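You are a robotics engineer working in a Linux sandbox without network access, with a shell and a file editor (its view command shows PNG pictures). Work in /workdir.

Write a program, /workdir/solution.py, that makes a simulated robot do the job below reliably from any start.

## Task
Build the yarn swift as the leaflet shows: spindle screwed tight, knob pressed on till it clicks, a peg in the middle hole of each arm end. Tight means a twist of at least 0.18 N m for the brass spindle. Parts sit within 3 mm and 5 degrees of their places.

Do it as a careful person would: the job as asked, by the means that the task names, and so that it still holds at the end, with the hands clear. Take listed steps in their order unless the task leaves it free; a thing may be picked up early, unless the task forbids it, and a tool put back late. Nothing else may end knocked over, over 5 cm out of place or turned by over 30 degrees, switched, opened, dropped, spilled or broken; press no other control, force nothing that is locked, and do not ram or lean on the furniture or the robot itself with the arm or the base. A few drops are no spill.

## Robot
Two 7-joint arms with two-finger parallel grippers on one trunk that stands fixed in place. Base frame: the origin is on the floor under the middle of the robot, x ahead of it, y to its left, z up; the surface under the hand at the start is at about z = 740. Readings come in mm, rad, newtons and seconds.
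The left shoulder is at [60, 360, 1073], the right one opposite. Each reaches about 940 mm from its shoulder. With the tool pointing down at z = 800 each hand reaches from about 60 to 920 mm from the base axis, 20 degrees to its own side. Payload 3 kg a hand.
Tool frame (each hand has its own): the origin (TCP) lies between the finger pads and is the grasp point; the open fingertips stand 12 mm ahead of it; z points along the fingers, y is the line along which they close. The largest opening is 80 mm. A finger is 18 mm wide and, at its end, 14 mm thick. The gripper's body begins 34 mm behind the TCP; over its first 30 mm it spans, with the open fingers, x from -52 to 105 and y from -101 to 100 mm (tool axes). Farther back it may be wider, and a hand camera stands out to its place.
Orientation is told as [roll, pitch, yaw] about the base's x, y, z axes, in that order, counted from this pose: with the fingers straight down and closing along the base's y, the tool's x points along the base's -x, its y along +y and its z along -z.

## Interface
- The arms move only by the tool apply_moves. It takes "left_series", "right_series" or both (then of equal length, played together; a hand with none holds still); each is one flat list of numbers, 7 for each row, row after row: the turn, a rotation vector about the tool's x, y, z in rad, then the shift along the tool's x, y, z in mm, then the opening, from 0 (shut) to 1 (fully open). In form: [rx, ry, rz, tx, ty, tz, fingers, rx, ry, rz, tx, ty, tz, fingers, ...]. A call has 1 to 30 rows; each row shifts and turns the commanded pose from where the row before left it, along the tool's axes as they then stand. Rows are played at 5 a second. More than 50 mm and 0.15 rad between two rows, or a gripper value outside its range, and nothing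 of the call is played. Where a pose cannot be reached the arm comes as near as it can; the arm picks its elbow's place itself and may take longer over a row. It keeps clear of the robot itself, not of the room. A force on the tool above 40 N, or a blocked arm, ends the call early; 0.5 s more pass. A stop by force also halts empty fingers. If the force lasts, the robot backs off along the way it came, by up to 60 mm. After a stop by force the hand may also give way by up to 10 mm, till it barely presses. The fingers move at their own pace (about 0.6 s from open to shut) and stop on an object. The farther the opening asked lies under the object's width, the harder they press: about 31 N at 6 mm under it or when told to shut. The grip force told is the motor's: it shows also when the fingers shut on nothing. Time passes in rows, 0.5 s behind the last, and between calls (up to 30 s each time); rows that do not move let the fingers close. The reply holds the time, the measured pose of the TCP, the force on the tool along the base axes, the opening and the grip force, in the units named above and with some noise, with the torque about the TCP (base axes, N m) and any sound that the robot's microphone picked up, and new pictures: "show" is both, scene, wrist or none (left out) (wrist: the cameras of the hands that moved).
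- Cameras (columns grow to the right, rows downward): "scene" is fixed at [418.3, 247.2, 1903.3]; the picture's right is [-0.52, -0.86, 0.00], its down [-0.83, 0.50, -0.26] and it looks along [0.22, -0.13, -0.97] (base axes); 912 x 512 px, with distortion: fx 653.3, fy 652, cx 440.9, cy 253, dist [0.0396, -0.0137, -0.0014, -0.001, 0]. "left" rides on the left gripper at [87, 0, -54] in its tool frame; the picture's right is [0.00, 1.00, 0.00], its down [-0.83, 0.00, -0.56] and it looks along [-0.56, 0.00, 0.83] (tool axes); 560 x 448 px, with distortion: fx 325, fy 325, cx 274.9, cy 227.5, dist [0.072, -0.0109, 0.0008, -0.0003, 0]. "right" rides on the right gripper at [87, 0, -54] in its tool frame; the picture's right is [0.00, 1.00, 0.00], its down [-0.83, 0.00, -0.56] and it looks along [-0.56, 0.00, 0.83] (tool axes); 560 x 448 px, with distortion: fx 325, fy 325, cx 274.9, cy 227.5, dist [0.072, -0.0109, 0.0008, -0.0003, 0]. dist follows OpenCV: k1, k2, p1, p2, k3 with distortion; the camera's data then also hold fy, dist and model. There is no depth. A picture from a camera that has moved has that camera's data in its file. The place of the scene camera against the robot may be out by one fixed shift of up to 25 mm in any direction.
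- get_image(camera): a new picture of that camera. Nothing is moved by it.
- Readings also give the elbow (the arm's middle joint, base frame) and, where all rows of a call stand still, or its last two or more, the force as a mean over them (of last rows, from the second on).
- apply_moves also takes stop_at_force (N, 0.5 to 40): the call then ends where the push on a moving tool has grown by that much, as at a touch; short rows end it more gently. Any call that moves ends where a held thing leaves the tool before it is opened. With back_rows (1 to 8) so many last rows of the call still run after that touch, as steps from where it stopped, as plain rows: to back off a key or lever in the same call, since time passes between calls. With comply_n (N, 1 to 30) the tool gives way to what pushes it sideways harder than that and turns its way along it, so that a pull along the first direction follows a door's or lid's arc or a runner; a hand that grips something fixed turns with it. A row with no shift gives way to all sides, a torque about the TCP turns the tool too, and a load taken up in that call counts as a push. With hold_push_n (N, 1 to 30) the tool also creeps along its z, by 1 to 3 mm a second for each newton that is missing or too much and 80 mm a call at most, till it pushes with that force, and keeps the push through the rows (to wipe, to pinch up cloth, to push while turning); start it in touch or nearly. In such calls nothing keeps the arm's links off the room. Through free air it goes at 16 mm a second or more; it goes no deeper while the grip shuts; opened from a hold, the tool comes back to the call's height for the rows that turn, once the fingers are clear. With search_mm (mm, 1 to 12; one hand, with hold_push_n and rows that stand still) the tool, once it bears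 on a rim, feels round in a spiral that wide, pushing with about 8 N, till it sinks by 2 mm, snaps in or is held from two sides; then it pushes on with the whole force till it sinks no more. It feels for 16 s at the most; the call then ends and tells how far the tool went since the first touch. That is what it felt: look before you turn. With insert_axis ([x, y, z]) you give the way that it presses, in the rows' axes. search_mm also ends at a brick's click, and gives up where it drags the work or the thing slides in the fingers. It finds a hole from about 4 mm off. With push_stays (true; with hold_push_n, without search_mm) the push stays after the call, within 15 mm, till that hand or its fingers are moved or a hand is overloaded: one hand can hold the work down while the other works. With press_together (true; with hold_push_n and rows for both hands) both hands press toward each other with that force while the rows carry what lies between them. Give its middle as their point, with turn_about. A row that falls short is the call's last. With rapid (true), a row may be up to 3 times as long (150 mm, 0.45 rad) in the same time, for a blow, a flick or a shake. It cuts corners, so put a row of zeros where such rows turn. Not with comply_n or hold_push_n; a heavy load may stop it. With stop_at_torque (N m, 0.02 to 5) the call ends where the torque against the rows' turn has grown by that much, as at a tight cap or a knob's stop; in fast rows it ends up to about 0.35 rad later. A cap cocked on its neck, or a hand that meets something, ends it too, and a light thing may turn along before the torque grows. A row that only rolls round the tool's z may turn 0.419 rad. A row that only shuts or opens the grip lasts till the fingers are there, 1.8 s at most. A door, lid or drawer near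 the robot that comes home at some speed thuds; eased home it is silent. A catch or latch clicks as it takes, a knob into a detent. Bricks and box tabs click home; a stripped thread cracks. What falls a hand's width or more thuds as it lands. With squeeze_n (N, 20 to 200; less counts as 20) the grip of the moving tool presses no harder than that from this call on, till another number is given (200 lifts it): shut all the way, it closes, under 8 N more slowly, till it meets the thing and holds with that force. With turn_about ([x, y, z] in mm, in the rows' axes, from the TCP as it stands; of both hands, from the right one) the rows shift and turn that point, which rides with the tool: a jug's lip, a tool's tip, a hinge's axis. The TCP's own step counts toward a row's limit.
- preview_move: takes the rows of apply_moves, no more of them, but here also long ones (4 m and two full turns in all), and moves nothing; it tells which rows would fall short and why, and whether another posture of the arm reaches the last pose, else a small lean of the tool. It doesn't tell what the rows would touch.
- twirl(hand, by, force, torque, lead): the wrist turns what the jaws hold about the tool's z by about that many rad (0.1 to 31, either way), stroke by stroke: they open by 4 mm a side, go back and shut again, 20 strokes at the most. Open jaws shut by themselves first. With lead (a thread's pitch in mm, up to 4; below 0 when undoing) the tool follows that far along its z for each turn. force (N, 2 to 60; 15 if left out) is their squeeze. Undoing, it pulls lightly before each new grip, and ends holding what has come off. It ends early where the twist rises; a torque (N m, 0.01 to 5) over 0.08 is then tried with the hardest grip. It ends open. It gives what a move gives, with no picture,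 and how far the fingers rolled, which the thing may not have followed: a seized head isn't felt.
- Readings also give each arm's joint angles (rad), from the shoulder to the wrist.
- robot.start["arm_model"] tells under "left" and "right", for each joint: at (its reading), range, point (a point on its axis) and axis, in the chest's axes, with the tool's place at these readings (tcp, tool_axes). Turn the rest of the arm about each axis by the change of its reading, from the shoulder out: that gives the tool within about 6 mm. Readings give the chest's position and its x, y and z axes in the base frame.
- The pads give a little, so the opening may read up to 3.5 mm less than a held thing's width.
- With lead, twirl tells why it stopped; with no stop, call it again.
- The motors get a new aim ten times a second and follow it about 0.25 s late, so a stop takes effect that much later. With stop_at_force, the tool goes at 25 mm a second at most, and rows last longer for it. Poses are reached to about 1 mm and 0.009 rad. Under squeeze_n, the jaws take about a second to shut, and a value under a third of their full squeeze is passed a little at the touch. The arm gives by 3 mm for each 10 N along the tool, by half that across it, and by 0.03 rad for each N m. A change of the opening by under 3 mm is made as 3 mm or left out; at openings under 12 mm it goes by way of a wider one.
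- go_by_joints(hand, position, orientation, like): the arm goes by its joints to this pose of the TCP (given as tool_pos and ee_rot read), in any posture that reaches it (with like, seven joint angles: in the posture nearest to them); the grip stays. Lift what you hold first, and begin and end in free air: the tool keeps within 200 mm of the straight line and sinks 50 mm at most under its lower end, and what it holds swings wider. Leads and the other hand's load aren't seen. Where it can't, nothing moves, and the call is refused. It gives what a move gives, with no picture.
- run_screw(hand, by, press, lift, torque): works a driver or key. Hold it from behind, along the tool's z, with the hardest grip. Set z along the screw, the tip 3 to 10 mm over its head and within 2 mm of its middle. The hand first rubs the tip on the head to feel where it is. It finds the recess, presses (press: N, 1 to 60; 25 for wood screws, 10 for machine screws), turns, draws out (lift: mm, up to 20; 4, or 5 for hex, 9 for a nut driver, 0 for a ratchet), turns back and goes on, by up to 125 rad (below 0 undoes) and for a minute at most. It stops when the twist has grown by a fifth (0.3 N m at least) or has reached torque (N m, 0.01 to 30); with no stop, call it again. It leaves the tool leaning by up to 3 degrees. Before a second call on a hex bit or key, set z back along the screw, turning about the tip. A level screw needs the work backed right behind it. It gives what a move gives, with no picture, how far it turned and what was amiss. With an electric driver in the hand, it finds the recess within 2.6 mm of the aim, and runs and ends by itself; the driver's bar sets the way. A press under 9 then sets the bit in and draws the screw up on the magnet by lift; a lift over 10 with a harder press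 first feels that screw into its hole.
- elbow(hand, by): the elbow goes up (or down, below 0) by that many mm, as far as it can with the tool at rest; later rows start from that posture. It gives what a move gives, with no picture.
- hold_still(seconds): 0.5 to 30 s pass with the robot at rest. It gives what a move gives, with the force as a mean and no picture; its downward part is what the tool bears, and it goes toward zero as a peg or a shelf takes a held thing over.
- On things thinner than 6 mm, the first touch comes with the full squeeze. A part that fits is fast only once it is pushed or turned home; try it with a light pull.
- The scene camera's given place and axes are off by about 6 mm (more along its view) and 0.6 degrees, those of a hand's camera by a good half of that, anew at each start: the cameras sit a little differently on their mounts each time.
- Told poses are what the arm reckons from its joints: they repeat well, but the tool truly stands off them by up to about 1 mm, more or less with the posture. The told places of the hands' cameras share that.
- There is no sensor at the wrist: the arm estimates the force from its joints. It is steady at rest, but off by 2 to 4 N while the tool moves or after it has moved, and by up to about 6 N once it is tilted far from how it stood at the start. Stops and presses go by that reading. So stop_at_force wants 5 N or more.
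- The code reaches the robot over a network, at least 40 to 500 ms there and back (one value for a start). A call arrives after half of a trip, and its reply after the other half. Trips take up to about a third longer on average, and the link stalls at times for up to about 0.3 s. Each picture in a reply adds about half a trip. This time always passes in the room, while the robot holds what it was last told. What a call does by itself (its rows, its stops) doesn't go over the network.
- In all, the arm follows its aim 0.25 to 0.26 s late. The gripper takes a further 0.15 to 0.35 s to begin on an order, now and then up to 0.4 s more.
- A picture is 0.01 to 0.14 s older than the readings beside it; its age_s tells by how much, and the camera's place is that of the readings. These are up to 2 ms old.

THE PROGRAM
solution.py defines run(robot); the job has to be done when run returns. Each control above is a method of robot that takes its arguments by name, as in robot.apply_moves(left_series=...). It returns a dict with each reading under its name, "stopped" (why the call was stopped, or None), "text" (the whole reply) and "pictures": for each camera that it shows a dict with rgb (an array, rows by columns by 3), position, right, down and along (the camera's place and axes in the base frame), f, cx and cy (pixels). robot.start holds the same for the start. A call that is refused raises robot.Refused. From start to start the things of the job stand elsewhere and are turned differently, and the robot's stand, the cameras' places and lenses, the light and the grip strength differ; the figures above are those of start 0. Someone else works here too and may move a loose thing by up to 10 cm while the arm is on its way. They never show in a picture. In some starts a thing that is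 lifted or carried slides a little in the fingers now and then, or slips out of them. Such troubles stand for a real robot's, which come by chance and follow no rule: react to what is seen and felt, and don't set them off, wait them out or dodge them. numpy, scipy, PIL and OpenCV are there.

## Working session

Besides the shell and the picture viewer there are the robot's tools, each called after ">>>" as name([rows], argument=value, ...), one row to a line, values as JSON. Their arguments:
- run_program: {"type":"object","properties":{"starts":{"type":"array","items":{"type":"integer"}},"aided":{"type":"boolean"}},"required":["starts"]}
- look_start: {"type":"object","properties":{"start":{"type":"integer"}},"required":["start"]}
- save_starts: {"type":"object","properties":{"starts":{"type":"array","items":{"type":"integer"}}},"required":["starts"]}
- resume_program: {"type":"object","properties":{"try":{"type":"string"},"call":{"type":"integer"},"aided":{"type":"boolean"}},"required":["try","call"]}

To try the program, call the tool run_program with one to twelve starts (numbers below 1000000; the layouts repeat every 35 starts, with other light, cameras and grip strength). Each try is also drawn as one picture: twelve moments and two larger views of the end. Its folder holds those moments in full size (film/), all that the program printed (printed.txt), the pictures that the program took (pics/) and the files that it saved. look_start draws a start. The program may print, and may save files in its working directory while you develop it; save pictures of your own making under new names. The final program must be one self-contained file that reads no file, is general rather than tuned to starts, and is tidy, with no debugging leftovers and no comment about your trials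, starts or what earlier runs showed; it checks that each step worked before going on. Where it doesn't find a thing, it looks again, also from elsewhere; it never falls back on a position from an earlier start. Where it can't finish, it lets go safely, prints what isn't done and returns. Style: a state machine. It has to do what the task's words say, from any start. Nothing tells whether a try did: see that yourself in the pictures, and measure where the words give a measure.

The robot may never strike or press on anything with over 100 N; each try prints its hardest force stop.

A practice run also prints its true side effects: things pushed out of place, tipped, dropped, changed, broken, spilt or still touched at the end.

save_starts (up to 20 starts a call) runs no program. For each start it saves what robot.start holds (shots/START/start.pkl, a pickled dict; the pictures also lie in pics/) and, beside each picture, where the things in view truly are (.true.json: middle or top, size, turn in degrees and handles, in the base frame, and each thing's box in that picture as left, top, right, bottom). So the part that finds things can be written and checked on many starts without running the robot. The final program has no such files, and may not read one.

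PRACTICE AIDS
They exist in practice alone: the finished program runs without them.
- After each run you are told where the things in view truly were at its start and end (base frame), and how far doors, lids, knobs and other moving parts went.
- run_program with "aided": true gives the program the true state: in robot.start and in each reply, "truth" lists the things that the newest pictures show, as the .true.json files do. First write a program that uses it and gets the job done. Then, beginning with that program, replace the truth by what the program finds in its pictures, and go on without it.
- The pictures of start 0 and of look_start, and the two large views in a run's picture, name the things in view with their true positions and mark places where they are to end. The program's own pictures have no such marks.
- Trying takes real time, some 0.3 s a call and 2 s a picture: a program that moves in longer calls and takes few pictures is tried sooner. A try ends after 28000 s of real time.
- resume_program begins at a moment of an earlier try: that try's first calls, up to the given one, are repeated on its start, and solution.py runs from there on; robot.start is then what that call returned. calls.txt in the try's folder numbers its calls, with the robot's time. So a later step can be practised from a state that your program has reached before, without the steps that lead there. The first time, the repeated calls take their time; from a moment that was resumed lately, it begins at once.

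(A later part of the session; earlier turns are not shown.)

```bash
cd /workdir && ls && wc -l src/*.py && cat src/20_vision.py
```

```text
dev
mk
pics
runs
shots
solution.py
src
start0
survey
   108 src/00_head.py
   158 src/10_shapes.py
   126 src/15_parts.py
   329 src/20_vision.py
   163 src/25_finding.py
   102 src/30_reach.py
   171 src/35_plan.py
   157 src/40_arm.py
   255 src/50_scene.py
   204 src/60_work.py
   356 src/70_job.py
  2129 total

# ---------------------------------------------------------------- pictures

class Thing:
    """A shape at a pose, which is None while it is not found; on is the thing that it sits in."""

    def __init__(self, name, shape, at=None):
        self.name, self.shape, self.at, self.on = name, shape, at, None
        self.last_seen, self.held, self.doubted = np.array([700.0, 0.0, 740.0]), False, None

    def doubt(self):
        """Whether a view that fails to show it counts: not where a search has cleared that doubt before."""
        before, self.doubted = self.doubted, self.at
        return before is None or apart(before, self.at)[0] > 2.5

    def lose(self):
        if self.at is not None:
            self.last_seen = self.at[:3, 3]
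        self.at, self.on, self.held = None, None, False


def finger(side):
    shank = ((8, -7), (16, -7), (27, -26), (10, -26), (10, -36), (27, -36))
    return Shape(PLASTIC, [box((-9.5, 9.5), (0, side * 9), (-7, 12), RUBBER),
                           box((-9.5, 9.5), (side * 9, side * 14.5), (-7, 12), PLASTIC),
                           Solid([(x, side * y, z) for x in (-11, 11) for y, z in shank], PLASTIC)])


FINGERS = {side: finger(side) for side in (1, -1)}


def fingers_at(tool, width):
    return [Thing("finger", shape, tool @ shift(y=side * width / 2)) for side, shape in FINGERS.items()]


class Camera:
    """What is learnt about a hand camera: how it sits on its mount, and the table's tint."""

    def __init__(self):
        self.mount = np.eye(4)
        self.table_tint = np.zeros(3, np.float32)

    def learn_tint(self, views):
        """The table is the coolest of the colours that fill much of the pictures."""
        tints = np.vstack([view.raw_tint()[:view.height * 2 // 3:3, ::3].reshape(-1, 3) for view in views if view.camera is self])
        warmth = tints[:, 0] + tints[:, 1]
        self.table_tint = np.median(tints[warmth < np.percentile(warmth, 20) + 0.1], axis=0)


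class View:
    """One picture, with the place of its camera; hand lists the fingers and what they held."""

    def __init__(self, picture, camera, hand):
        self.camera, self.hand = camera, hand
        self.rgb = picture["rgb"].astype(np.float32)
        self.height, self.width = self.rgb.shape[:2]
        self.focal = np.array([picture["f"], picture.get("fy", picture["f"])])
        self.centre = np.array([picture["cx"], picture["cy"]])
        self.lens = np.array(picture.get("dist", np.zeros(5)), float)
        axes = np.array([picture["right"], picture["down"], picture["along"]]).T
        self.told = pose(picture["position"], Rotation.from_matrix(axes).as_rotvec())
        self.jitter = np.eye(4)

    def raw_tint(self):
        logs = np.log(cv2.GaussianBlur(self.rgb, (0, 0), 0.7) + 8)
        return np.dstack([logs[..., 0] - logs[..., 1], logs[..., 1] - logs[..., 2], logs.mean(2)])

    @cached_property
    def tint(self):
        """Each pixel's tint against that of the bare table."""
        tint = self.raw_tint() - self.camera.table_tint
        bare = abs(tint[..., :2]).max(2) < 0.06
        if bare.mean() > 0.05:
            tint[..., 2] -= np.median(tint[..., 2][bare])
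        return tint

    @property
    def at(self):
        return self.told @ self.camera.mount @ self.jitter

    def imagined(self, told, hand):
        """The same camera at another place, to work out what it would show."""
        other = copy.copy(self)
        other.told, other.hand, other.jitter = told, hand, np.eye(4)
        return other

    def pixels(self, points):
        """Pixels of base-frame points; those out of the lens's range land far outside."""
        seen = carry(inverse(self.at), points)
        x, y = seen[..., 0] / np.maximum(seen[..., 2], 1), seen[..., 1] / np.maximum(seen[..., 2], 1)
        k1, k2, p1, p2, k3 = self.lens
        r2 = np.minimum(x * x + y * y, 1.6)
        gain = 1 + r2 * (k1 + r2 * (k2 + r2 * k3))
        bent = np.stack([x * gain + 2 * p1 * x * y + p2 * (r2 + 2 * x * x),
                         y * gain + 2 * p2 * x * y + p1 * (r2 + 2 * y * y)], -1)
        return np.where(seen[..., 2:] > 1, np.clip(bent, -9, 9), 9) * self.focal + self.centre

    def rays(self, pixels):
        matrix = np.array([[self.focal[0], 0, self.centre[0]], [0, self.focal[1], self.centre[1]], [0, 0, 1]])
        plain = cv2.undistortPoints(np.array(pixels, float).reshape(-1, 1, 2), matrix, self.lens)[:, 0]
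        return unit(np.c_[plain, np.ones(len(plain))] @ self.at[:3, :3].T)

    def on_level(self, pixels, z):
        rays, eye = self.rays(pixels), self.at[:3, 3]
        return eye + rays * ((z - eye[2]) / np.minimum(rays[:, 2], -1e-3))[:, None]

    def shows(self, pixels, margin=0):
        return ((pixels > margin) & (pixels < np.array([self.width, self.height]) - 1 - margin)).all(-1)

    def first_met(self, rays, things):
        """Depth and stuff of the nearest thing along each ray."""
        depth, stuff = np.full(len(rays), np.inf), np.full(len(rays), TABLE)
        for thing in (*things, *self.hand):
            back = inverse(thing.at)
            own_depth, own_stuff = thing.shape.depth_along(carry(back, self.at[:3, 3]), rays @ back[:3, :3].T)
            nearer = own_depth < depth
            depth[nearer], stuff[nearer] = own_depth[nearer], own_stuff[nearer]
        return depth, stuff

    def sees(self, points, things):
        lines = points - self.at[:3, 3]
        return self.shows(self.pixels(points), 10) & (self.first_met(unit(lines), things)[0] > np.linalg.norm(lines, axis=1))

    def cover(self, things):
        """A mask of the pixels that the things and the fingers hide, with a small rim."""
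        pixels = np.stack(np.meshgrid(np.arange(1.5, self.width, 4), np.arange(1.5, self.height, 4)), -1)
        hidden = np.isfinite(self.first_met(self.rays(pixels), things)[0]).reshape(pixels.shape[:2])
        hidden = cv2.resize(hidden.astype(np.uint8), (self.width, self.height), interpolation=cv2.INTER_NEAREST)
        return cv2.dilate(hidden, np.ones((7, 7), np.uint8)) > 0

    def likeness(self, stuff):
        """From -1 to 1, how much each pixel looks like the stuff."""
        red, yellow, shade = np.moveaxis(self.tint, 2, 0)
        warmth = red + yellow
        if stuff == TABLE:
            return np.clip((0.15 - abs(warmth)) / 0.05, -1, 1)
        if stuff == YARN:
            return np.clip((-0.25 - red) / 0.1, -1, 1)
        if stuff == PAPER:
            return np.clip(np.minimum(warmth - 0.11, 0.45 - warmth) / 0.05, -1, 1)
        own = {BEECH: (shade + 0.5) / 0.2, WALNUT: (-0.2 - shade) / 0.2,
               RED: (red - np.minimum(0.16 + 0.75 * yellow, 0.5 + 0.15 * yellow)) / 0.08,
               BRASS: (np.minimum(0.75 * yellow - 0.05, 0.27 + 0.16 * yellow) - red) / 0.08}[stuff]
        if stuff == BRASS:  # bridges the highlight
            own = cv2.morphologyEx(np.where(warmth > 0.22, own, -1), cv2.MORPH_CLOSE, np.ones((15, 15), np.uint8))
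        return np.minimum(np.clip((warmth - 0.22) / 0.1, -1, 1), np.clip(own, -0.4, 1))


def sample(image, pixels):
    pixels = np.asarray(pixels, np.float32)
    return cv2.remap(image, pixels[..., 0], pixels[..., 1], cv2.INTER_LINEAR, borderMode=cv2.BORDER_REPLICATE)


class Edges:
    """The edge points of one thing that one view should show, and where within reach it has them."""

    def __init__(self, view, thing, scene, reach=0):
        self.view, self.thing = view, thing
        rows = thing.shape.outline(carry(inverse(thing.at), view.at[:3, 3]))
        places = carry(thing.at, rows[:, :3])
        pixels = view.pixels(places)
        keep = view.shows(pixels, reach + 4)
        rows, places, pixels = rows[keep], places[keep], pixels[keep]
        along = unit(view.pixels(carry(thing.at, rows[:, :3] + 0.1 * rows[:, 3:6])) - pixels)
        outward = np.where(rows[:, 13:] >= 0, rows[:, 9:12], rows[:, 6:9] + rows[:, 9:12])
        outward = view.pixels(carry(thing.at, rows[:, :3] + 0.1 * outward)) - pixels
        across = along[:, ::-1] * (1, -1)
        across *= np.where((across * outward).sum(1, keepdims=True) < 0, -1, 1)
        inside, outside = rows[:, 12].astype(int), rows[:, 13].astype(int)
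        keep = np.zeros(len(rows), bool)
        if len(rows):
            probes = pixels + across * np.array([0, -2.5, 1.5, 4])[:, None, None]
            depth, stuff = view.first_met(view.rays(probes), scene)
            depth, stuff = depth.reshape(4, -1), stuff.reshape(4, -1)
            distance = np.linalg.norm(places - view.at[:3, 3], axis=1)
            bounding = (stuff[1] == inside) & (stuff[2] == stuff[3]) & (stuff[2] != inside) & (depth[2] > distance - 8)
            keep = (depth[0] > distance - 2) & np.where(outside >= 0, abs(depth - distance).max(0) < 10, bounding)
            outside = np.where(outside >= 0, outside, stuff[2])
        self.shaded = (thing.at[2, :3] @ rows[keep, 6:9].T < -0.9) | (thing.at[2, :3] @ rows[keep, 9:12].T < -0.9)
        self.local, self.across = rows[keep, :3], across[keep]
        self.pixels, self.found = pixels[keep], np.zeros(keep.sum(), bool)
        if keep.any() and reach:
            self.search(along[keep], inside[keep], outside[keep], reach)

    def search(self, along, inside, outside, reach):
        """Takes the step of the expected tint across each edge point, then centres on it."""
        offsets = np.arange(-reach - 1.5, reach + 1.51, 0.5)
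        tints = self.across_edge(self.view.tint, self.pixels, offsets, along) * (1, 1, 0.3)
        steps = tints[:, 6:] - tints[:, :-6]
        expected = (TINTS[outside] - TINTS[inside]) * (1, 1, 0.3)
        size = np.linalg.norm(expected, axis=1)
        strength = (steps * unit(expected)[:, None]).sum(2)
        shiny = (np.isin(inside, METALS) | np.isin(outside, METALS)) & (size < 0.7)
        strength[shiny] = np.maximum(strength[shiny], 0.8 * np.linalg.norm(steps[shiny], axis=2))
        offsets = offsets[3:-3]
        best = (strength * np.exp(-0.4 * (offsets / reach) ** 2)).argmax(1)
        self.found = strength[np.arange(len(best)), best] > np.where(inside == BORE, 0.04, np.maximum(0.13 * size, 0.05))
        self.found &= (best > 0) & (best < len(offsets) - 1)
        self.pixels = self.pixels + self.across * offsets[best, None]
        offsets = np.arange(-2, 2.01, 0.5)
        for _ in range(2):
            colours = self.across_edge(self.view.rgb, self.pixels, offsets, along)
            change, beyond = colours[:, -1:] - colours[:, :1], unit(colours[:, -1:])
            change -= (self.shaded & (inside != WALNUT))[:, None, None] * beyond * (change * beyond).sum(2, keepdims=True)
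            slopes = (np.diff(colours, axis=1) * unit(change)).sum(2)
            weights = np.maximum(slopes, 0) ** 2 + 1e-9
            self.pixels = self.pixels + self.across * (weights @ (offsets[1:] - 0.25) / weights.sum(1))[:, None]

    def across_edge(self, image, pixels, offsets, along):
        line = pixels[:, None] + self.across[:, None] * offsets[:, None]
        return sum(sample(image, line + side * along[:, None]) for side in (-0.8, 0, 0.8)) / 3

    def misses(self):
        return ((self.pixels - self.view.pixels(carry(self.thing.at, self.local))) * self.across).sum(1)

    def agreeing(self):
        distances = np.linalg.norm(carry(self.thing.at, self.local) - self.view.at[:3, 3], axis=1)
        tolerance = np.clip(0.6 * self.view.focal[0] / distances, 1, 2)
        return self.found & (abs(self.misses()) < tolerance + self.shaded)

    def slopes(self, frame):
        """How each point moves across its edge when it is shifted and turned in frame's axes."""
        camera = self.view.at
        places = carry(self.thing.at, self.local)
        seen = carry(inverse(camera), places)
        pull = self.across * self.view.focal / seen[:, 2:]
        pull = np.c_[pull, -(pull * seen[:, :2]).sum(1) / seen[:, 2]] @ camera[:3, :3].T @ frame[:3, :3]
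        return np.c_[pull, np.cross(carry(inverse(frame), places), pull)]


class Freedom:
    """Lets a fit shift and turn things together in the axes of a frame, each way by its spread."""

    def __init__(self, things, spread, frame):
        self.things, self.spread, self.frame = things, np.array(spread, float), frame
        self.moved = np.zeros(6)

    def slopes(self, edges):
        return edges.slopes(self.frame) if edges.thing in self.things else None

    def move(self, step):
        motion = self.frame @ pose(step[:3], step[3:]) @ inverse(self.frame)
        for thing in self.things:
            thing.at = motion @ thing.at
        self.frame = shift(*self.frame[:3, :3] @ step[:3]) @ self.frame


class MountFreedom(Freedom):
    """Lets a fit change how a camera sits on its hand."""

    def __init__(self, camera):
        super().__init__((), (3, 3, 3, 0.01, 0.01, 0.01), None)
        self.camera = camera
        self.moved = np.r_[camera.mount[:3, 3], turn_of(camera.mount)]

    def slopes(self, edges):
        return -edges.slopes(edges.view.at) if edges.view.camera is self.camera else None

    def move(self, step):
        self.camera.mount = self.camera.mount @ pose(step[:3], step[3:])


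class JitterFreedom(Freedom):
    """Lets a fit allow for the arm's own error at one picture."""

    def __init__(self, view):
        super().__init__((), (0.3, 0.3, 0.3, 0.0007, 0.0007, 0.0007), None)
        self.view = view
        self.moved = np.r_[view.jitter[:3, 3], turn_of(view.jitter)]

    def slopes(self, edges):
        return -edges.slopes(self.view.at) if edges.view is self.view else None

    def move(self, step):
        self.view.jitter = self.view.jitter @ pose(step[:3], step[3:])


def sliding(*things):
    """The freedom of things that stand or lie on the table."""
    return Freedom(things, (30, 30, 0, 0, 0, 0.3), shift(*things[0].at[:3, 3]))


def fit(views, things, freedoms, scene, reaches=(8, 4, 2.5, 2)):
    """Moves what is free until the things' edges match the views; returns the last edges."""
    spread = np.concatenate([freedom.spread for freedom in freedoms])
    for reach in reaches:
        all_edges = [Edges(view, thing, scene, reach) for view in views for thing in things]
        all_edges = [edges for edges in all_edges if len(edges.found)]
        for tolerance in np.geomspace(reach, reach / 4, 4):
            normal = np.eye(len(spread))
            pull = -np.concatenate([freedom.moved for freedom in freedoms]) / np.maximum(spread, 1e-9) * (spread > 0)
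            for edges in all_edges:
                blocks = [(i, freedom.slopes(edges)) for i, freedom in enumerate(freedoms)]
                blocks = [(i, slopes) for i, slopes in blocks if slopes is not None]
                if blocks:
                    columns = np.concatenate([np.arange(6) + 6 * i for i, _ in blocks])
                    slopes = np.hstack([slopes for _, slopes in blocks]) * spread[columns]
                    misses = edges.misses()
                    weights = edges.found * np.where(edges.shaded, 0.2, 1) / (1 + (misses / tolerance) ** 2) ** 1.5
                    normal[np.ix_(columns, columns)] += slopes.T @ (slopes * weights[:, None])
                    pull[columns] += slopes.T @ (misses * weights)
            steps = (np.linalg.solve(normal, pull) * spread).reshape(-1, 6)
            for freedom, step in zip(freedoms, steps):
                freedom.move(step)
                freedom.moved = freedom.moved + step
    return all_edges


def agreement(all_edges, *things, within=np.inf):
    """The share of the things' expected edge points that the views bear out, and their number."""
    flags = [edges.agreeing()[abs(edges.local[:, 0]) < within] for edges in all_edges if edges.thing in things]
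    count = sum(map(len, flags))
    return sum(flag.sum() for flag in flags) / (count + 5), count


def support(all_edges):
    """The share of the edge points that bear a pose out, taken the level way in which it is least."""
    expected, agreeing = 2 * np.eye(2), np.eye(2)
    for edges in all_edges:
        ways = unit(edges.slopes(np.eye(4))[:, :2])
        expected += ways.T @ ways
        agreeing += ways.T @ (ways * edges.agreeing()[:, None])
    return np.linalg.eigvals(np.linalg.solve(expected, agreeing)).real.min()


def vagueness(all_edges, point):
    """How far off, per pixel of error, the edge points could leave a point that moves with them."""
    slopes = np.vstack([edges.slopes(shift(*point))[~edges.shaded][:, (0, 1, 5)] for edges in all_edges])
    return math.sqrt(np.linalg.eigvalsh(np.linalg.inv(slopes.T @ slopes + np.diag([0.01, 0.01, 100]))[:2, :2]).max())
```

```bash
cd /workdir && cat src/25_finding.py && cat dev/c11.py
```

```text
# ---------------------------------------------------------------- finding things on the table

CELL = 3.0
PLAN = np.stack(np.meshgrid(np.arange(300, 1200, CELL), np.arange(-900, 900, CELL), [0.0], indexing="ij"), -1)[:, :, 0]


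def plan_view(views, covers, stuff, level):
    """From -1 to 1, how much each cell of a level plane looks like the stuff; 0 where unseen."""
    total, count = np.zeros(PLAN.shape[:2], np.float32), np.zeros(PLAN.shape[:2], np.float32)
    for view, cover in zip(views, covers):
        pixels = cv2.resize(view.pixels(PLAN[2::5, 2::5] + level * UP), PLAN.shape[1::-1])
        seen = view.shows(pixels) & (sample(cover.astype(np.float32), pixels) < 0.5)
        total += seen * sample(view.likeness(stuff), pixels)
        count += seen
    return total / (count + 0.3)


def peaks(evidence, length, width, count):
    """The best places (x, y, yaw) for a rectangle that is filled, and bare around."""
    reach = int((math.hypot(length, width) / 2 + 14) / CELL)
    x, y = np.mgrid[-reach:reach + 1, -reach:reach + 1] * CELL
    best, best_yaw = np.full(evidence.shape, -np.inf, np.float32), np.zeros(evidence.shape, np.float32)
    for yaw in np.linspace(0, PI, int(length / 7) if length > 1.3 * width else 1, endpoint=False):
        beyond = np.maximum(abs(x * math.cos(yaw) + y * math.sin(yaw)) - length / 2,
                            abs(y * math.cos(yaw) - x * math.sin(yaw)) - width / 2)
        inside, rim = beyond < 0, (beyond > 4) & (beyond < 14)
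        filled, ringed = (cv2.filter2D(evidence, -1, mask / mask.sum(), borderType=cv2.BORDER_CONSTANT)
                          for mask in (inside, rim))
        score = np.minimum(filled - 0.6 * ringed, 4 * filled)
        best_yaw[score > best] = yaw
        best = np.maximum(best, score)
    found = []
    while len(found) < count and best.max() > 0.3:
        cell = np.unravel_index(best.argmax(), best.shape)
        found.append((*PLAN[cell][:2], best_yaw[cell]))
        near = abs(carry(inverse(flat(*PLAN[cell], best_yaw[cell])), PLAN))
        best[(near[..., 0] < 0.7 * length) & (near[..., 1] < 0.7 * width)] = -1
    return found


class Table:
    """The table top: its height, and how far each cell lies inside its edge."""

    def __init__(self, z):
        self.z = z
        self.inset = np.zeros(PLAN.shape[:2], np.float32)
        self.left, self.right = 900.0, -900.0

    def trace(self, views):
        bare = plan_view(views, [view.cover(()) for view in views], TABLE, self.z) > 0.2
        bare = cv2.morphologyEx(bare.astype(np.uint8), cv2.MORPH_OPEN, np.ones((9, 9), np.uint8))
        outline = max(cv2.findContours(bare, cv2.RETR_EXTERNAL, cv2.CHAIN_APPROX_SIMPLE)[0], key=cv2.contourArea)
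        top = cv2.fillConvexPoly(np.zeros_like(bare), cv2.convexHull(outline), 1)
        self.inset = cv2.distanceTransform(np.pad(top, 1), cv2.DIST_L2, 3)[1:-1, 1:-1] * CELL
        self.right, self.left = np.percentile(PLAN[top > 0][:, 1], (0.5, 99.5))

    def parking(self, side):
        """Where the hand of the left (1) or right (-1) side waits, with its upper arm upright."""
        return tool_at((450, np.clip(432 * side, self.right + 115, self.left - 115), self.z + 215))

    def spots(self):
        """Points spread over the top."""
        spots = PLAN[60::70, 30::75].reshape(-1, 3) + self.z * UP
        return list(spots[self.inset_at(spots) > 0])

    def inset_at(self, points):
        cells = np.round((np.asarray(points)[..., :2] - PLAN[0, 0, :2]) / CELL).astype(int)
        cells = np.clip(cells, 0, np.array(self.inset.shape) - 1)
        return self.inset[cells[..., 0], cells[..., 1]]


def best_views(views, thing, scene, count):
    """The views that show the most of a thing's edges at the largest size."""
    sizes = [len(Edges(view, thing, [*scene, thing]).found) / np.linalg.norm(view.at[:3, 3] - thing.at[:3, 3])
             for view in views]
    return [views[i] for i in np.argsort(sizes)[::-1][:count] if sizes[i] > 0]


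def filling(views, thing, scene):
    """From -1 to 1, how much the pixels inside a thing's outline look like its stuff."""
    values = [np.zeros(3)]
    for view in views:
        pixels = view.pixels(carry(thing.at, thing.shape.core))
        pixels = pixels[view.shows(pixels, 2)]
        if len(pixels):
            rays = view.rays(pixels)
            depth, stuff = view.first_met(rays, [thing])
            pixels = pixels[(stuff == thing.shape.stuff) & (depth < view.first_met(rays, scene)[0])]
        if len(pixels):
            values.append(sample(view.likeness(thing.shape.stuff), pixels[None])[0])
    return np.concatenate(values).mean()


def try_pose(views, shape, at, scene, reaches=(8, 4, 2), leaning=False):
    """Fits a shape from a guessed pose; returns how well it matches, and the fitted pose."""
    trial = Thing("trial", shape, at)
    freedom = Freedom([trial], (30, 30, 5, 0.1, 0.1, 0.3), shift(*at[:3, 3])) if leaning else sliding(trial)
    all_edges = fit(views, [trial], [freedom], [*scene, trial], reaches)
    share = agreement(all_edges, trial)[0]
    if isinstance(shape, Bar):
        share *= 0.4 + 0.6 * agreement(all_edges, trial, within=22)[0]
    return share * np.clip(0.5 + filling(views, trial, scene), 0, 1), trial.at


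def propped(shape, at, scene, table):
    """The pose in which a shape comes to rest on the things in its way; None where there are none."""
    points = np.vstack([carry(thing.at, thing.shape.skin) for thing in scene])
    if shape.gap_to(carry(inverse(at), points), 1).min() > -1.5:
        return None
    for _ in range(3):
        middle, corners = carry(at, shape.core.mean(0)), carry(at, shape.corners)
        far_below = middle - 1e4 * UP
        underside = shape.depth_along(carry(inverse(at), far_below), unit(points - far_below) @ at[:3, :3])[0]
        lacking = np.linalg.norm(points - far_below, axis=1) - underside
        places = np.r_[points[lacking > -50], corners] - middle
        lacking = np.r_[lacking[lacking > -50], table.z - corners[:, 2]]
        lift, along_x, along_y = linprog((1, 0, 0), -np.c_[np.ones(len(places)), places[:, :2]], -lacking,
                                         bounds=((None, None), (-0.2, 0.2), (-0.2, 0.2))).x
        at = pose(middle + lift * UP, (along_y, -along_x, 0)) @ shift(*-middle) @ at
    return at


def search(views, shape, scene, table, rests, may_lean=False, level=0.0):
    """Looks for a shape anywhere on the table, or at a level above it; returns (score, pose), best first."""
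    covers = [view.cover([thing for thing in scene if not level or thing.shape.stuff == shape.stuff]) for view in views]
    reaches = (16, 8, 4, 2) if isinstance(shape, Turned) else (8, 4, 2)
    matches = []
    for rest in rests:
        trust = 1.0 if rest is rests[0] else 0.85
        evidence = plan_view(views, covers, shape.stuff, table.z + level + rest.height / 2)
        for x, y, yaw in peaks(np.where(table.inset > 0, evidence, -0.5), rest.length, rest.width, 3):
            guesses = [flat(x, y, table.z + level, yaw + 2 * PI * i / rest.yaws) @ rest.at for i in range(rest.yaws)]
            chosen = best_views(views, Thing("trial", shape, guesses[0]), scene, 4)
            for guess in guesses if chosen else ():
                score, at = try_pose(chosen, shape, guess, scene, reaches)
                matches.append((trust * score, at))
                at = propped(shape, at, scene, table) if may_lean else None
                if at is not None:
                    score, at = try_pose(chosen, shape, at, scene, (16, 8, 4, 2), True)
                    matches.append((0.9 * trust * score, at))
    return sorted(matches, key=lambda match: -match[0])


def pin_contrast(views, at, scene):
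    """How clearly a rod shows where the outer half of the spindle's long pin would be."""
    contrasts, body = [], Thing("body", Shape(BRASS, [solid for solid in SPINDLE.solids if solid.stuff == BRASS]), at)
    for view in views:
        line = carry(at, np.outer(np.arange(50, 61, 1.0), UP))
        across = unit(np.cross(at[:3, 2], line[0] - view.at[:3, 3]))
        offsets = np.arange(-7, 7.1, 0.5)
        points = line[:, None] + offsets[:, None] * across
        pixels = view.pixels(points)
        distance = np.linalg.norm(line[0] - view.at[:3, 3])
        if not view.shows(pixels, 2).all():
            continue
        rays = view.rays(pixels[::5, ::4])
        if (view.first_met(rays, scene)[0] > distance).all() and (view.first_met(rays, [body])[0] > 1e4).all():
            profile = np.median(sample(view.tint, pixels), axis=0)
            ends = profile[:4].mean(0), profile[-4:].mean(0)
            beyond = np.maximum(profile - np.maximum(*ends), np.minimum(*ends) - profile).clip(0)
            contrasts.append(np.linalg.norm(beyond[abs(offsets) < 3.5] * (3, 3, 1), axis=1).mean())
    return np.median(contrasts) if contrasts else None
# variants of the edge search on recorded track calls, with wrong poses as well
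from c6 import *
import c6,inspect
g,th,rc=map(float,sys.argv[1:4])
src=open('/workdir/src/20_vision.py').read(); src=src[src.index('class Edges:'):src.index('class Freedom:')]
src=src.replace("strength[shiny] = np.maximum(strength[shiny], 0.8 * np.linalg.norm(steps[shiny], axis=2))","strength = np.maximum(strength, np.where(shiny,0.8,%f*(reach<=%f))[:,None] * np.linalg.norm(steps, axis=2))"%(g,rc)).replace('0.13 * size',"(%f if reach<=%f else 0.13) * size"%(th,rc))
exec(src,c6._ns); Edges=c6._ns['Edges']
out=[]; neg=[]; rng=np.random.default_rng(1)
for run in runs('0[34][90]*'):
    for i,c in enumerate(cases(run)):
        if c['kind']!='track' or len(c['views'])>1 or (c['r'] and i%6): continue
        sc,t,V=build(run,c); r=sc.track(t,V,*c['a'],**c['k'])
        s=support([Edges(v,t,sc.known(),2) for v in V]); d=np.linalg.norm(mid(t)-carry(c['after'][c['thing']],t.shape.core.mean(0)))
        if not c['r'] and (r or s>0.12) or (c['r'] and (not r or d>1)): print(run[-3:],c['n'],t.name,'FT'[int(c['r'])]+'FT'[int(r)],'%.2f d%.1f'%(s,d),end='; ')
        if c['r']:
            out.append((s,d))
            if i%12==0:
                root=t
                while root.on: root=root.on
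                good=mid(t); a=rng.uniform(0,7); m=rng.uniform(12,50); sc.put(root,flat(*good+m*np.array([np.cos(a),np.sin(a),0]),rng.normal()*0.15)@shift(*-good)@root.at)
                r=sc.track(t,V); d=np.linalg.norm(mid(t)-good); neg.append((r and d>4,r and d<=4,support([Edges(v,t,sc.known(),2) for v in V]) if d>4 else 0))
                if neg[-1][0]: print('WRONG',run[-3:],c['n'],t.name,'%.0f %.2f %d'%(d,neg[-1][2],len(Edges(V[0],t,sc.known()).found)),end='; ')
o=np.array(out); neg=np.array(neg,float); print('\n==',g,th,len(o),'sup',np.percentile(o[:,0],(2,10,25,50)),'d',np.percentile(o[:,1],(50,90,99)),'neg',len(neg),neg[:,:2].sum(0),np.percentile(neg[:,2],(50,90,97)))
```

```bash
cd /workdir && cat src/50_scene.py src/60_work.py
```

```text
# ---------------------------------------------------------------- what stands where

GOOD_MATCH = {BRASS: 0.3, WALNUT: 0.45, BEECH: 0.45, RED: 0.45}


class Scene:
    """The things on the table, as far as the pictures have shown them."""

    def __init__(self):
        self.table = Table(740.0)
        self.leaflet, self.yarn = Thing("leaflet", LEAFLET), Thing("yarn", YARN_BALL)
        self.block = Thing("block", BLOCK)
        self.lower_foot, self.upper_foot = Thing("lower foot", LOWER_FOOT), Thing("upper foot", UPPER_FOOT)
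        self.lower_arm, self.upper_arm = Thing("lower arm", LOWER_ARM), Thing("upper arm", UPPER_ARM)
        self.spindle, self.knob = Thing("spindle", SPINDLE), Thing("knob", KNOB)
        self.pegs = [Thing("peg", PEG) for _ in PEG_SLOTS]
        self.bars = [self.lower_foot, self.upper_foot, self.lower_arm, self.upper_arm]
        self.parts = [self.lower_foot, self.upper_foot, self.spindle, self.lower_arm, self.upper_arm, self.knob, *self.pegs]
        self.pin_in_doubt = False

    def known(self, *without):
        things = (self.leaflet, self.yarn, self.block, *self.parts)
        return [thing for thing in things if thing.at is not None and not thing.held and thing not in without]

    def group(self, thing):
        """A thing and all that rides on it."""
        return [thing] + [rider for part in self.parts if part.on is thing for rider in self.group(part)]

    def put(self, thing, at):
        motion = at @ inverse(thing.at)
        for member in self.group(thing):
            member.at = motion @ member.at

    def calibrate(self, views, reaches):
        """Fits the cameras' mounts, the table's height and all the parts to the views at once."""
        things = self.known(self.leaflet, self.yarn)
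        height = Freedom(things, (0, 0, 20, 0, 0, 0), np.eye(4))
        freedoms = [sliding(*self.group(thing)) for thing in things if thing.on is None]
        freedoms += [MountFreedom(camera) for camera in {view.camera: None for view in views}]
        fit(views, things, [height, *freedoms, *map(JitterFreedom, views)], self.known(), reaches)
        self.table.z += height.moved[2]

    def find_block(self, views):
        """The pegs tell the block from anything else, and which way round it stands."""
        self.block.at = None
        scene, best = self.known(), 0.0
        for score, at in search(views, BLOCK, scene, self.table, BLOCK.rests):
            block = Thing("trial", BLOCK, at)
            chosen = best_views(views, block, scene, 4)
            redness = np.mean([filling(chosen, Thing("trial", PEG, at @ slot), [*scene, block]) for slot in PEG_SLOTS])
            if redness > -0.15 and score + 2 * redness > best:
                best, self.block.at = score + 2 * redness, at
        if self.block.at is not None:
            for peg, slot in zip(self.pegs, PEG_SLOTS):
                peg.at, peg.on = self.block.at @ slot, self.block

    def find_bystanders(self, views):
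        """The ball of yarn, and the leaflet by its lower edge, which faces the robot."""
        self.leaflet.at = self.yarn.at = None
        covers, z = [view.cover(()) for view in views], self.table.z
        wool = np.where(self.table.inset > 0, plan_view(views, covers, YARN, z + 5), -0.5)
        for x, y, _ in peaks(wool, 70, 70, 1):
            self.yarn.at = flat(x, y, z)
        paper = np.where(self.table.inset > 40, plan_view(views, covers, PAPER, z), -0.5)
        for x, y, yaw in peaks(np.minimum(paper, -np.roll(paper, int(30 / CELL), 0)), 420, 30, 1):
            self.leaflet.at = flat(x, y, z, wrap(yaw - PI / 2, PI)) @ shift(-15)
            fit(views, [self.leaflet], [sliding(self.leaflet)], self.known(), (16, 8, 4, 2))

    def find(self, part, views, strictness=1.0, as_laid_out=False):
        """Searches for a part on the whole table, and where it may sit in something."""
        part.lose()
        scene, needed = self.known(), strictness * GOOD_MATCH[part.shape.stuff]
        rests = part.shape.rests[:1] if as_laid_out else part.shape.rests
        matches = [(score, at, None) for score, at in search(views, part.shape, scene, self.table, rests, not as_laid_out)]
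        for seat, taker in self.seats(part) + self.slots(part) + self.perches(part):
            chosen = best_views(views, Thing("trial", part.shape, seat), scene, 4)
            for leaning in (False, True) if part in self.pegs else (not taker,):
                score, at = try_pose(chosen, part.shape, seat, scene, (12, 6, 3, 2) if leaning else (4, 2), leaning)
                if apart(seat, at)[0] < (4 if leaning else 2.5) and score > needed:
                    matches.append((score + 0.15 * bool(taker) - 0.05 * leaning * bool(taker), at, taker))
        if not as_laid_out and all(match[0] < needed + 0.2 for match in matches):
            matches += self.matches_on_top(part.shape, views)
        score, at, on = max(matches, key=lambda match: match[0], default=(0, None, None))
        if score > needed:
            part.at, part.on = at, on
            if part is self.spindle and tilt_of(at) > 1:
                self.orient_spindle(best_views(views, part, scene, 3))

    def matches_on_top(self, shape, views):
        """Where a shape may have come to lie on the block, on other bars or on the swift."""
        scene, matches = self.known(), []
        for level in (21, 70) if self.lower_arm.on else (21,):
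            for score, at in search(views, shape, scene, self.table, shape.rests, level=level)[:3]:
                at = propped(shape, shift(z=-6) @ at, scene, self.table)
                if at is not None and score > 0.2:
                    chosen = best_views(views, Thing("trial", shape, at), scene, 4)
                    score, at = try_pose(chosen, shape, at, scene, (12, 6, 3, 2), True)
                    matches.append((0.85 * score, at, None))
        return matches

    def top_board(self, root):
        """What best shows where a stack stands."""
        return [root, *(thing for thing in self.group(root) if thing in self.bars)][-1]

    def find_group(self, root, views):
        """Searches for the block or the swift by its topmost board; it is taken to have turned little."""
        top, before = self.top_board(root), root.at
        was, rest = top.at, top.shape.rests[0]._replace(yaws=1)
        matches = search(views, top.shape, self.known(*self.group(root)), self.table, [rest], level=max(was[2, 3] - self.table.z, 0))
        turns = (0, PI / 2) if top in (self.upper_foot, self.upper_arm) else (0,)
        for (_, at), turn in itertools.product(matches, turns):
            yaw = yaw_of(was) + wrap(yaw_of(at) + turn - yaw_of(was), PI)
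            self.put(root, flat(*at[:3, 3], yaw) @ inverse(was) @ before)
            if abs(yaw - yaw_of(was)) < PI / (2 * len(turns)) and self.track(top, views):
                return True
        self.put(root, before)
        return False

    def check(self, thing, views):
        """Whether a thing is where it should be; None where the views cannot tell."""
        chosen = best_views(views, thing, self.known(thing), 3)
        if chosen and vagueness([Edges(view, thing, self.known()) for view in chosen], thing.at[:3, 3]) < 0.6:
            return self.track(thing, chosen)
        return None

    def refresh(self, views):
        """Checks all that the views should show and searches for the rest; returns what is missing."""
        missing = []
        for root in [thing for thing in self.known(self.leaflet, self.yarn) if not thing.on]:
            top = self.top_board(root)
            if self.check(top, views) is False:
                if root in self.parts and len(self.group(root)) == 1:
                    root.lose()
                elif not self.find_group(root, views):
                    missing.append(root)
                    continue
            for rider in self.group(root)[1:]:
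                if rider not in self.bars and len(self.group(rider)) == 1 and self.check(rider, views) is False:
                    rider.lose()
        for part in self.parts:
            if part.at is None:
                self.find(part, views)
        return missing + [part for part in self.parts if part.at is None]

    def orient_spindle(self, views):
        """Turns the lying spindle's long pin to the end that shows one, and notes if that is in doubt."""
        scene, merits = self.known(self.spindle), []
        ways = self.spindle.at, self.spindle.at @ END_FOR_END
        for at in ways:
            contrast = pin_contrast(views, at, scene)
            tip = carry(at, [(0, 0, 58)])
            buried = any(thing.shape.gap_to(carry(inverse(thing.at), tip), 5)[0] < -1 for thing in scene)
            merits.append(-1 if buried else 0.22 if contrast is None else contrast)
        self.spindle.at, self.pin_in_doubt = ways[np.argmax(merits)], np.ptp(merits) < 0.15

    def survey(self, views):
        """Finds everything roughly, calibrates the cameras on it, and finds it again."""
        self.table.trace(views)
        for parts, strictness, reaches in ((self.bars, 0.1, (8, 5, 3, 2)), ([*self.bars, self.knob, self.spindle], 1, (3, 2))):
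            for part in self.parts:
                part.lose()
            self.find_bystanders(views)
            self.find_block(views)
            for part in parts:
                self.find(part, views, strictness, as_laid_out=True)
            self.calibrate(views, reaches)

    def track(self, thing, views, turns=()):
        """Corrects the pose of a thing and of all that it is joined to; returns whether it was there."""
        root = thing
        while root.on:
            root = root.on
        group = self.group(root)
        before = [member.at for member in group]
        best = GOOD_MATCH[thing.shape.stuff], before

        def plays(ways):
            return [Freedom(self.group(member), np.multiply(member.shape.play, ways), member.at) for member in group[1:]]

        if isinstance(root.shape, Turned) and tilt_of(root.at) > 1:
            turns = (0.2, -0.2)
        for turn, widely in ((0, False), *((turn, True) for turn in (0, *turns))):
            if best[0] < 0.7:
                middle = carry(root.at, root.shape.core.mean(0))
                self.put(root, flat(*middle, turn) @ shift(*-middle) @ root.at)
                if widely:
                    fit(views, group, [sliding(*group), *plays((0, 0, 0, 0, 0, 1))], self.known(), (12, 6, 3))
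                freedom = Freedom(group, (1.5, 1.5, 0, 0, 0, 0.02), shift(*root.at[:3, 3]))
                all_edges = fit(views, group, [freedom, *plays(1)], self.known(), (4, 2.5, 2))
                score = support(edges for edges in all_edges if edges.thing is thing) - 0.03 * widely
                if score > best[0]:
                    best = score, [member.at for member in group]
                for member, at in zip(group, before):
                    member.at = at
        for member, at in zip(group, best[1]):
            member.at = at
        return best[1] is not before

    def swift(self):
        return self.group(self.lower_foot)

    def seats(self, part):
        """Where a part can go on the swift as that stands now, each with the part that takes it."""
        swift = self.swift()
        below = self.knob if part in self.pegs else self.parts[self.parts.index(part) - 1]
        if part is self.lower_foot or below not in swift or below.at is None or below.held:
            return []
        if part is self.upper_foot:
            return [(below.at @ about("z", PI / 2), below)]
        if part is self.spindle:
            return [(below.at @ shift(z=height), below) for height in (25.5, 23, 20)]
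        if part in self.pegs:
            holes = [(arm.at @ shift(side * 110, 0, 18), arm) for arm in (self.lower_arm, self.upper_arm) for side in (1, -1)]
            return sorted(self.vacant(holes), key=lambda hole: -hole[0][0, 3])
        x, y = carry(self.spindle.at, (0, 0, 50))[:2]
        yaw = yaw_of(self.lower_arm.at) + PI / 2 if part is self.upper_arm else yaw_of(self.lower_foot.at)
        return [(flat(x, y, self.table.z + (74 if part is self.knob else 52), yaw), below)]

    def slots(self, part):
        """Where a part may stand in the block."""
        slots = PEG_SLOTS if part in self.pegs else [SPINDLE_SLOT] if part is self.spindle else []
        return [] if self.block.at is None else self.vacant([(self.block.at @ slot, self.block) for slot in slots])

    def perches(self, part):
        """How the spindle may lean in the foot's hole when it has missed the nut."""
        if part is not self.spindle or not self.seats(part):
            return []
        return [(self.upper_foot.at @ spin @ pose((0, 0, 15), (0, 0.16, 0)) @ shift(z=10.5), None) for spin in spins(6)]

    def vacant(self, holes):
        return [hole for hole in holes if all(apart(hole[0], peg.at)[0] > 10 for peg in self.pegs if peg.on)]

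    def track_load(self, arm, view):
        """Corrects how a part sits in the fingers; a slide or swing in them has to show clearly."""
        part, before = arm.load, arm.load.at
        frame, up = arm.tool.copy(), way_up(arm.tool)
        frame[:3, 0], frame[:3, 2] = np.cross(frame[:3, 1], up), up
        slack, swing = 1.0 if isinstance(part.shape, Bar) else 0.2, 0.004 if part.shape is PEG else 0.1

        def match(drop, spread, reaches):
            part.at = shift(*-drop * up) @ before
            all_edges = fit([view], [part], [Freedom([part], spread, frame)], [*self.known(), part], reaches)
            return *agreement(all_edges, part), part.at

        share, count, at = match(0, (0.5 * slack, 0.7, 0.3, 0.003, 0.004, 0.003), (5, 3, 2))
        for drop in (0, 5, 10):
            if share < 0.75:
                better, new_count, slid = match(drop, (2 * slack, 0.7, 3, 0.005, swing, 0.01), (16, 8, 4, 2.5))
                if better > 0.6 and (better - share) * min(count, new_count, 100) > 20:
                    share, at = better, slid
        part.at = at if share > 0.3 else before
        arm.take(part, arm.hold)
        return share


# ---------------------------------------------------------------- looking, picking and placing

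class Worker:
    """Looks, picks and places with one hand at a time; the other waits out of the way."""

    def __init__(self, robot):
        self.arms = [Arm(robot, name) for name in HANDS]
        self.scene = Scene()

    def obstacles(self, *without):
        return Obstacles(self.scene.known(*without), self.scene.table)

    def parked(self, arm):
        return apart(arm.tool, self.scene.table.parking(arm.side))[0] < 30

    def park(self, arm):
        """Takes an arm out of the way, by feel if need be, and there undoes any twist of its upper arm."""
        goal = self.scene.table.parking(arm.side)
        if not self.parked(arm):
            try:
                way = self.route(arm, goal)
            except Trouble:
                arm.feel(shift(z=max(goal[2, 3] - arm.tool[2, 3], 0)) @ arm.tool, 12)
                arm.feel(goal, 12)
            else:
                arm.follow(way)
        if abs(arm.joints[2]) > 0.6:
            arm.untwist()

    def route(self, arm, goal):
        """The lowest clear way up, across and down; an empty hand stays above all loose things."""
        obstacles = self.obstacles()
        floor = self.scene.table.z + (45 if arm.load else 125)
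        heights = np.arange(min(arm.tool[2, 3], goal[2, 3]), floor + 300, 20)
        for margin, height in itertools.product((18, 8, 3), heights):
            start, end = (shift(z=max(height - tool[2, 3], 0)) @ tool for tool in (arm.tool, goal))
            across = [start, *arm.sweep(start, end, 25)]
            hands = [arm.hand_at(tool) for tool in across]
            if (min(map(lowest, hands)) > floor
                    and Posture(arm, across).passable().all()
                    and all(obstacles.clearance(hand, margin + 1) > margin and obstacles.clear_of_arm(arm, tool)
                            for hand, tool in zip(hands, across))):
                corners = [arm.tool, start, end, goal]
                return [tool for a, b in zip(corners, corners[1:]) if sum(apart(a, b)) > 0.01 for tool in arm.sweep(a, b)]
        raise Trouble(f"the {arm.name} hand has no clear way")

    def travel(self, arm, goal):
        for other in self.arms:
            if other is not arm or abs(arm.joints[2]) > 1.5:
                self.park(other)
        distance, angle = apart(arm.tool, goal)
        try:
            way = arm.sweep(arm.tool, goal) if distance < 10 and angle < 0.15 else self.route(arm, goal)
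        except Trouble:
            self.park(arm)
            way = self.route(arm, goal)
        arm.follow(way)

    def aimed(self, arm, point, yaw, pitch, distance):
        """The tool pose from which the hand's camera has a point in the middle of its picture."""
        tool = tool_at((0, 0, 0), yaw, pitch)
        return shift(*point - carry(tool @ arm.eye, (0, 0, distance))) @ tool

    def look(self, arm):
        view = arm.picture()
        if arm.load:
            self.scene.track_load(arm, view)
            view.hand = arm.hand_at(arm.tool)[1:]
        return view

    def scan(self):
        """Pictures of the whole table from high up, with each camera from several sides."""
        views, z = [], self.scene.table.z
        for arm in self.arms:
            arm.opening = FULL_OPENING
            arm.move(shift(z=max(z + 260 - arm.tool[2, 3], 0)) @ arm.tool)
            arm.move(tool_at((400, 1.05 * arm.shoulder[1], z + 320)))
        for arm in self.arms:
            side, rest = arm.side, arm.tool
            middle = np.array([700, 50 + 250 * side, z])
            tools = [tool_at((610, y * side, z + 340), 0, 0.35) for y in (370, 50)]
            tools += [self.aimed(arm, middle, yaw * side, pitch, 320) for yaw, pitch in ((-1.3, 0.25), (0, -0.1), (1.2, 0.25))]
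            for tool in tools:
                arm.move(tool)
                views.append(self.look(arm))
            arm.move(rest)
        return views

    def study(self, point, radius, count, earlier=()):
        """Pictures from the free viewpoints that add the most to what is seen around a point."""
        arms = [arm for arm in self.arms if arm.load] or self.arms
        obstacles, floor = self.obstacles(), self.scene.table.z + 128
        targets = point + radius * np.r_[circle(12), 0.6 * circle(8), 0.2 * circle(3)]
        screens = [thing for thing in self.scene.known() if np.linalg.norm(thing.at[:3, 3] - point) > 35]
        choices = []
        for arm, yaw, pitch, far in itertools.product(arms, np.arange(12) * PI / 6, (0, 0.25, 0.5), (0, 60, 130)):
            for aside in (-100, 100) if arm.load else (0,):
                tool = self.aimed(arm, point, yaw, pitch, 210 + 0.6 * radius + far) @ shift(y=aside)
                posture, hand = Posture(arm, tool), arm.hand_at(tool)
                if (posture.possible()[0] and lowest(hand) > floor and obstacles.clearance(hand, 26) > 25
                        and obstacles.clear_of_arm(arm, tool)):
                    view = arm.view_from(tool)
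                    cost = posture.strain()[0] + far / 80 - 2 * pitch + self.parked(arm)
                    choices.append((cost, arm, tool, view.at[:3, 3], view.sees(targets, screens)))
        views = list(earlier)
        while choices and len(views) < len(earlier) + count:
            worth = 6 / len(targets) / (1 + sum(view.sees(targets, screens) for view in views))
            eyes = np.array([point] + [view.at[:3, 3] for view in views])
            choices.sort(key=lambda choice: choice[0] - np.sum(worth * choice[4])
                         + np.clip(150 - np.linalg.norm(eyes - choice[3], axis=1), 0, None).sum() / 30)
            _, arm, tool, _, _ = choices.pop(0)
            self.travel(arm, tool)
            views.append(self.look(arm))
        return views[len(earlier):]

    def pick(self, part, hold):
        """Takes a part up; returns False, untouched, where it no longer lies as planned."""
        arm, scene = hold.arm, self.scene
        part.at = hold.at
        self.travel(arm, raised(hold.tool))
        view = self.look(arm)
        if not scene.track(part, [view]) and part.doubt():
            part.lose()
            raise Trouble(f"the {part.name} is not where it was")
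        if part is scene.spindle and tilt_of(part.at) > 1 and scene.pin_in_doubt:
            scene.orient_spindle([view])
        tool = part.at @ inverse(hold.at) @ hold.tool
        distance, angle = apart(hold.tool, tool)
        if distance > 4 or angle > 0.1 or Posture(arm, tool).stretch[0] > 719:
            return False
        arm.reach_for(part, tool, hold.grasp.width + 2 * hold.gap)
        arm.grip(part, hold.grasp.width)
        part.at = tool @ inverse(hold.grasp.tool)
        arm.take(part, hold)
        arm.feel(shift(z=25) @ arm.tool, 25)
        arm.move(shift(z=60) @ tool)
        self.look(arm)
        return True

    def sight(self, arm, tool, target, point):
        """The shift of a tool pose that best shows a point of a target past the held part."""
        obstacles, others = self.obstacles(), self.scene.known()
        ahead = unit((tool @ arm.eye)[:3, 2] * (1, 1, 0))
        choices = []
        for back, aside, up in itertools.product((-30, 0, 30, 60, 90), (-40, 0, 40), (10, 40, 70)):
            there = shift(*aside * np.cross(UP, ahead) - back * ahead + up * UP) @ tool
            hand = arm.hand_at(there)
            if Posture(arm, there).possible()[0] and obstacles.clearance(hand, 11) > 10 and obstacles.clear_of_arm(arm, there):
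                edges = Edges(arm.view_from(there), target, others)
                choices.append((vagueness([edges], point) + math.hypot(back, aside, up) / 1500, there))
        return min(choices, key=lambda choice: choice[0], default=(0, raised(tool)))[1]

    def line_up(self, arm, spin, height):
        """Brings the held part to a height above its seat; returns the tool's pose at the seat."""
        scene, part = self.scene, arm.load

        def seated():
            return scene.seats(part)[0][0] @ spin @ inverse(arm.in_hand)

        seat, taker = scene.seats(part)[0]
        self.travel(arm, self.sight(arm, shift(z=height) @ seated(), taker, seat[:3, 3]))
        if not scene.track(taker, [self.look(arm)]) and taker.doubt():
            raise Trouble(f"the {taker.name} is not where it was")
        arm.move(shift(z=arm.tool[2, 3] - seated()[2, 3]) @ seated())
        if arm.feel(shift(z=height) @ seated(), 12):
            raise Trouble(f"the {part.name} met something on its way down")
        self.look(arm)
        tip = carry(shift(z=height) @ scene.seats(part)[0][0], (0, 0, part.shape.corners[:, 2].min()))
        arm.settle(shift(z=height) @ seated(), tip)
        return seated()

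    def lower(self, arm, tool, play, beyond=4.0):
        """Lowers the held part till it bears, feeling for the way in if that is more than play too high.

        The spindle would swing in the fingers if it were dragged, so it taps around instead.
        """
        tapping = arm.load.shape is SPINDLE
        arm.feel(shift(z=-beyond) @ tool, 8, 2.0)
        for aside in (np.zeros(3), *1.4 * circle(5)) if tapping else (np.zeros(3),):
            if arm.tool[2, 3] > tool[2, 3] + play:
                if tapping:
                    arm.move(shift(*aside + (arm.tool[2, 3] - tool[2, 3] + 2) * UP) @ tool)
                else:
                    arm.press(10, 3, search_mm=3)
                arm.feel(shift(z=tool[2, 3] - beyond - arm.tool[2, 3]) @ arm.tool, 9, 2.0)
        return arm.tool[2, 3] - tool[2, 3]

    def widest_swing(self, point, width, obstacles):
        """The arm that can roll the farthest with its fingers down around a point: arm, first pose, angle."""
        swings = []
        for arm in self.arms:
            middle = tool_at(point) @ about("z", -Posture(arm, tool_at(point)).roll[0])
            tools = [middle @ about("z", roll) for roll in np.arange(arm.roll_range[0] + 0.3, arm.roll_range[1] - 0.3, 0.2)]
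            posture = Posture(arm, [*tools, *raised(tools)])
            clear = posture.possible().reshape(2, -1).all(0) & [obstacles.room(arm, tool, width)[0] >= 6 for tool in tools]
            for usable, run in itertools.groupby(zip(clear, tools), key=lambda pair: pair[0]):
                run = [tool for _, tool in run]
                if usable and len(run) > 3:
                    swings.append((len(run) - posture.stretch[0] / 50, arm, run[0], 0.2 * (len(run) - 1)))
        if not swings:
            raise Trouble("no hand has room to turn the spindle")
        return max(swings, key=lambda swing: swing[0])[1:]
```

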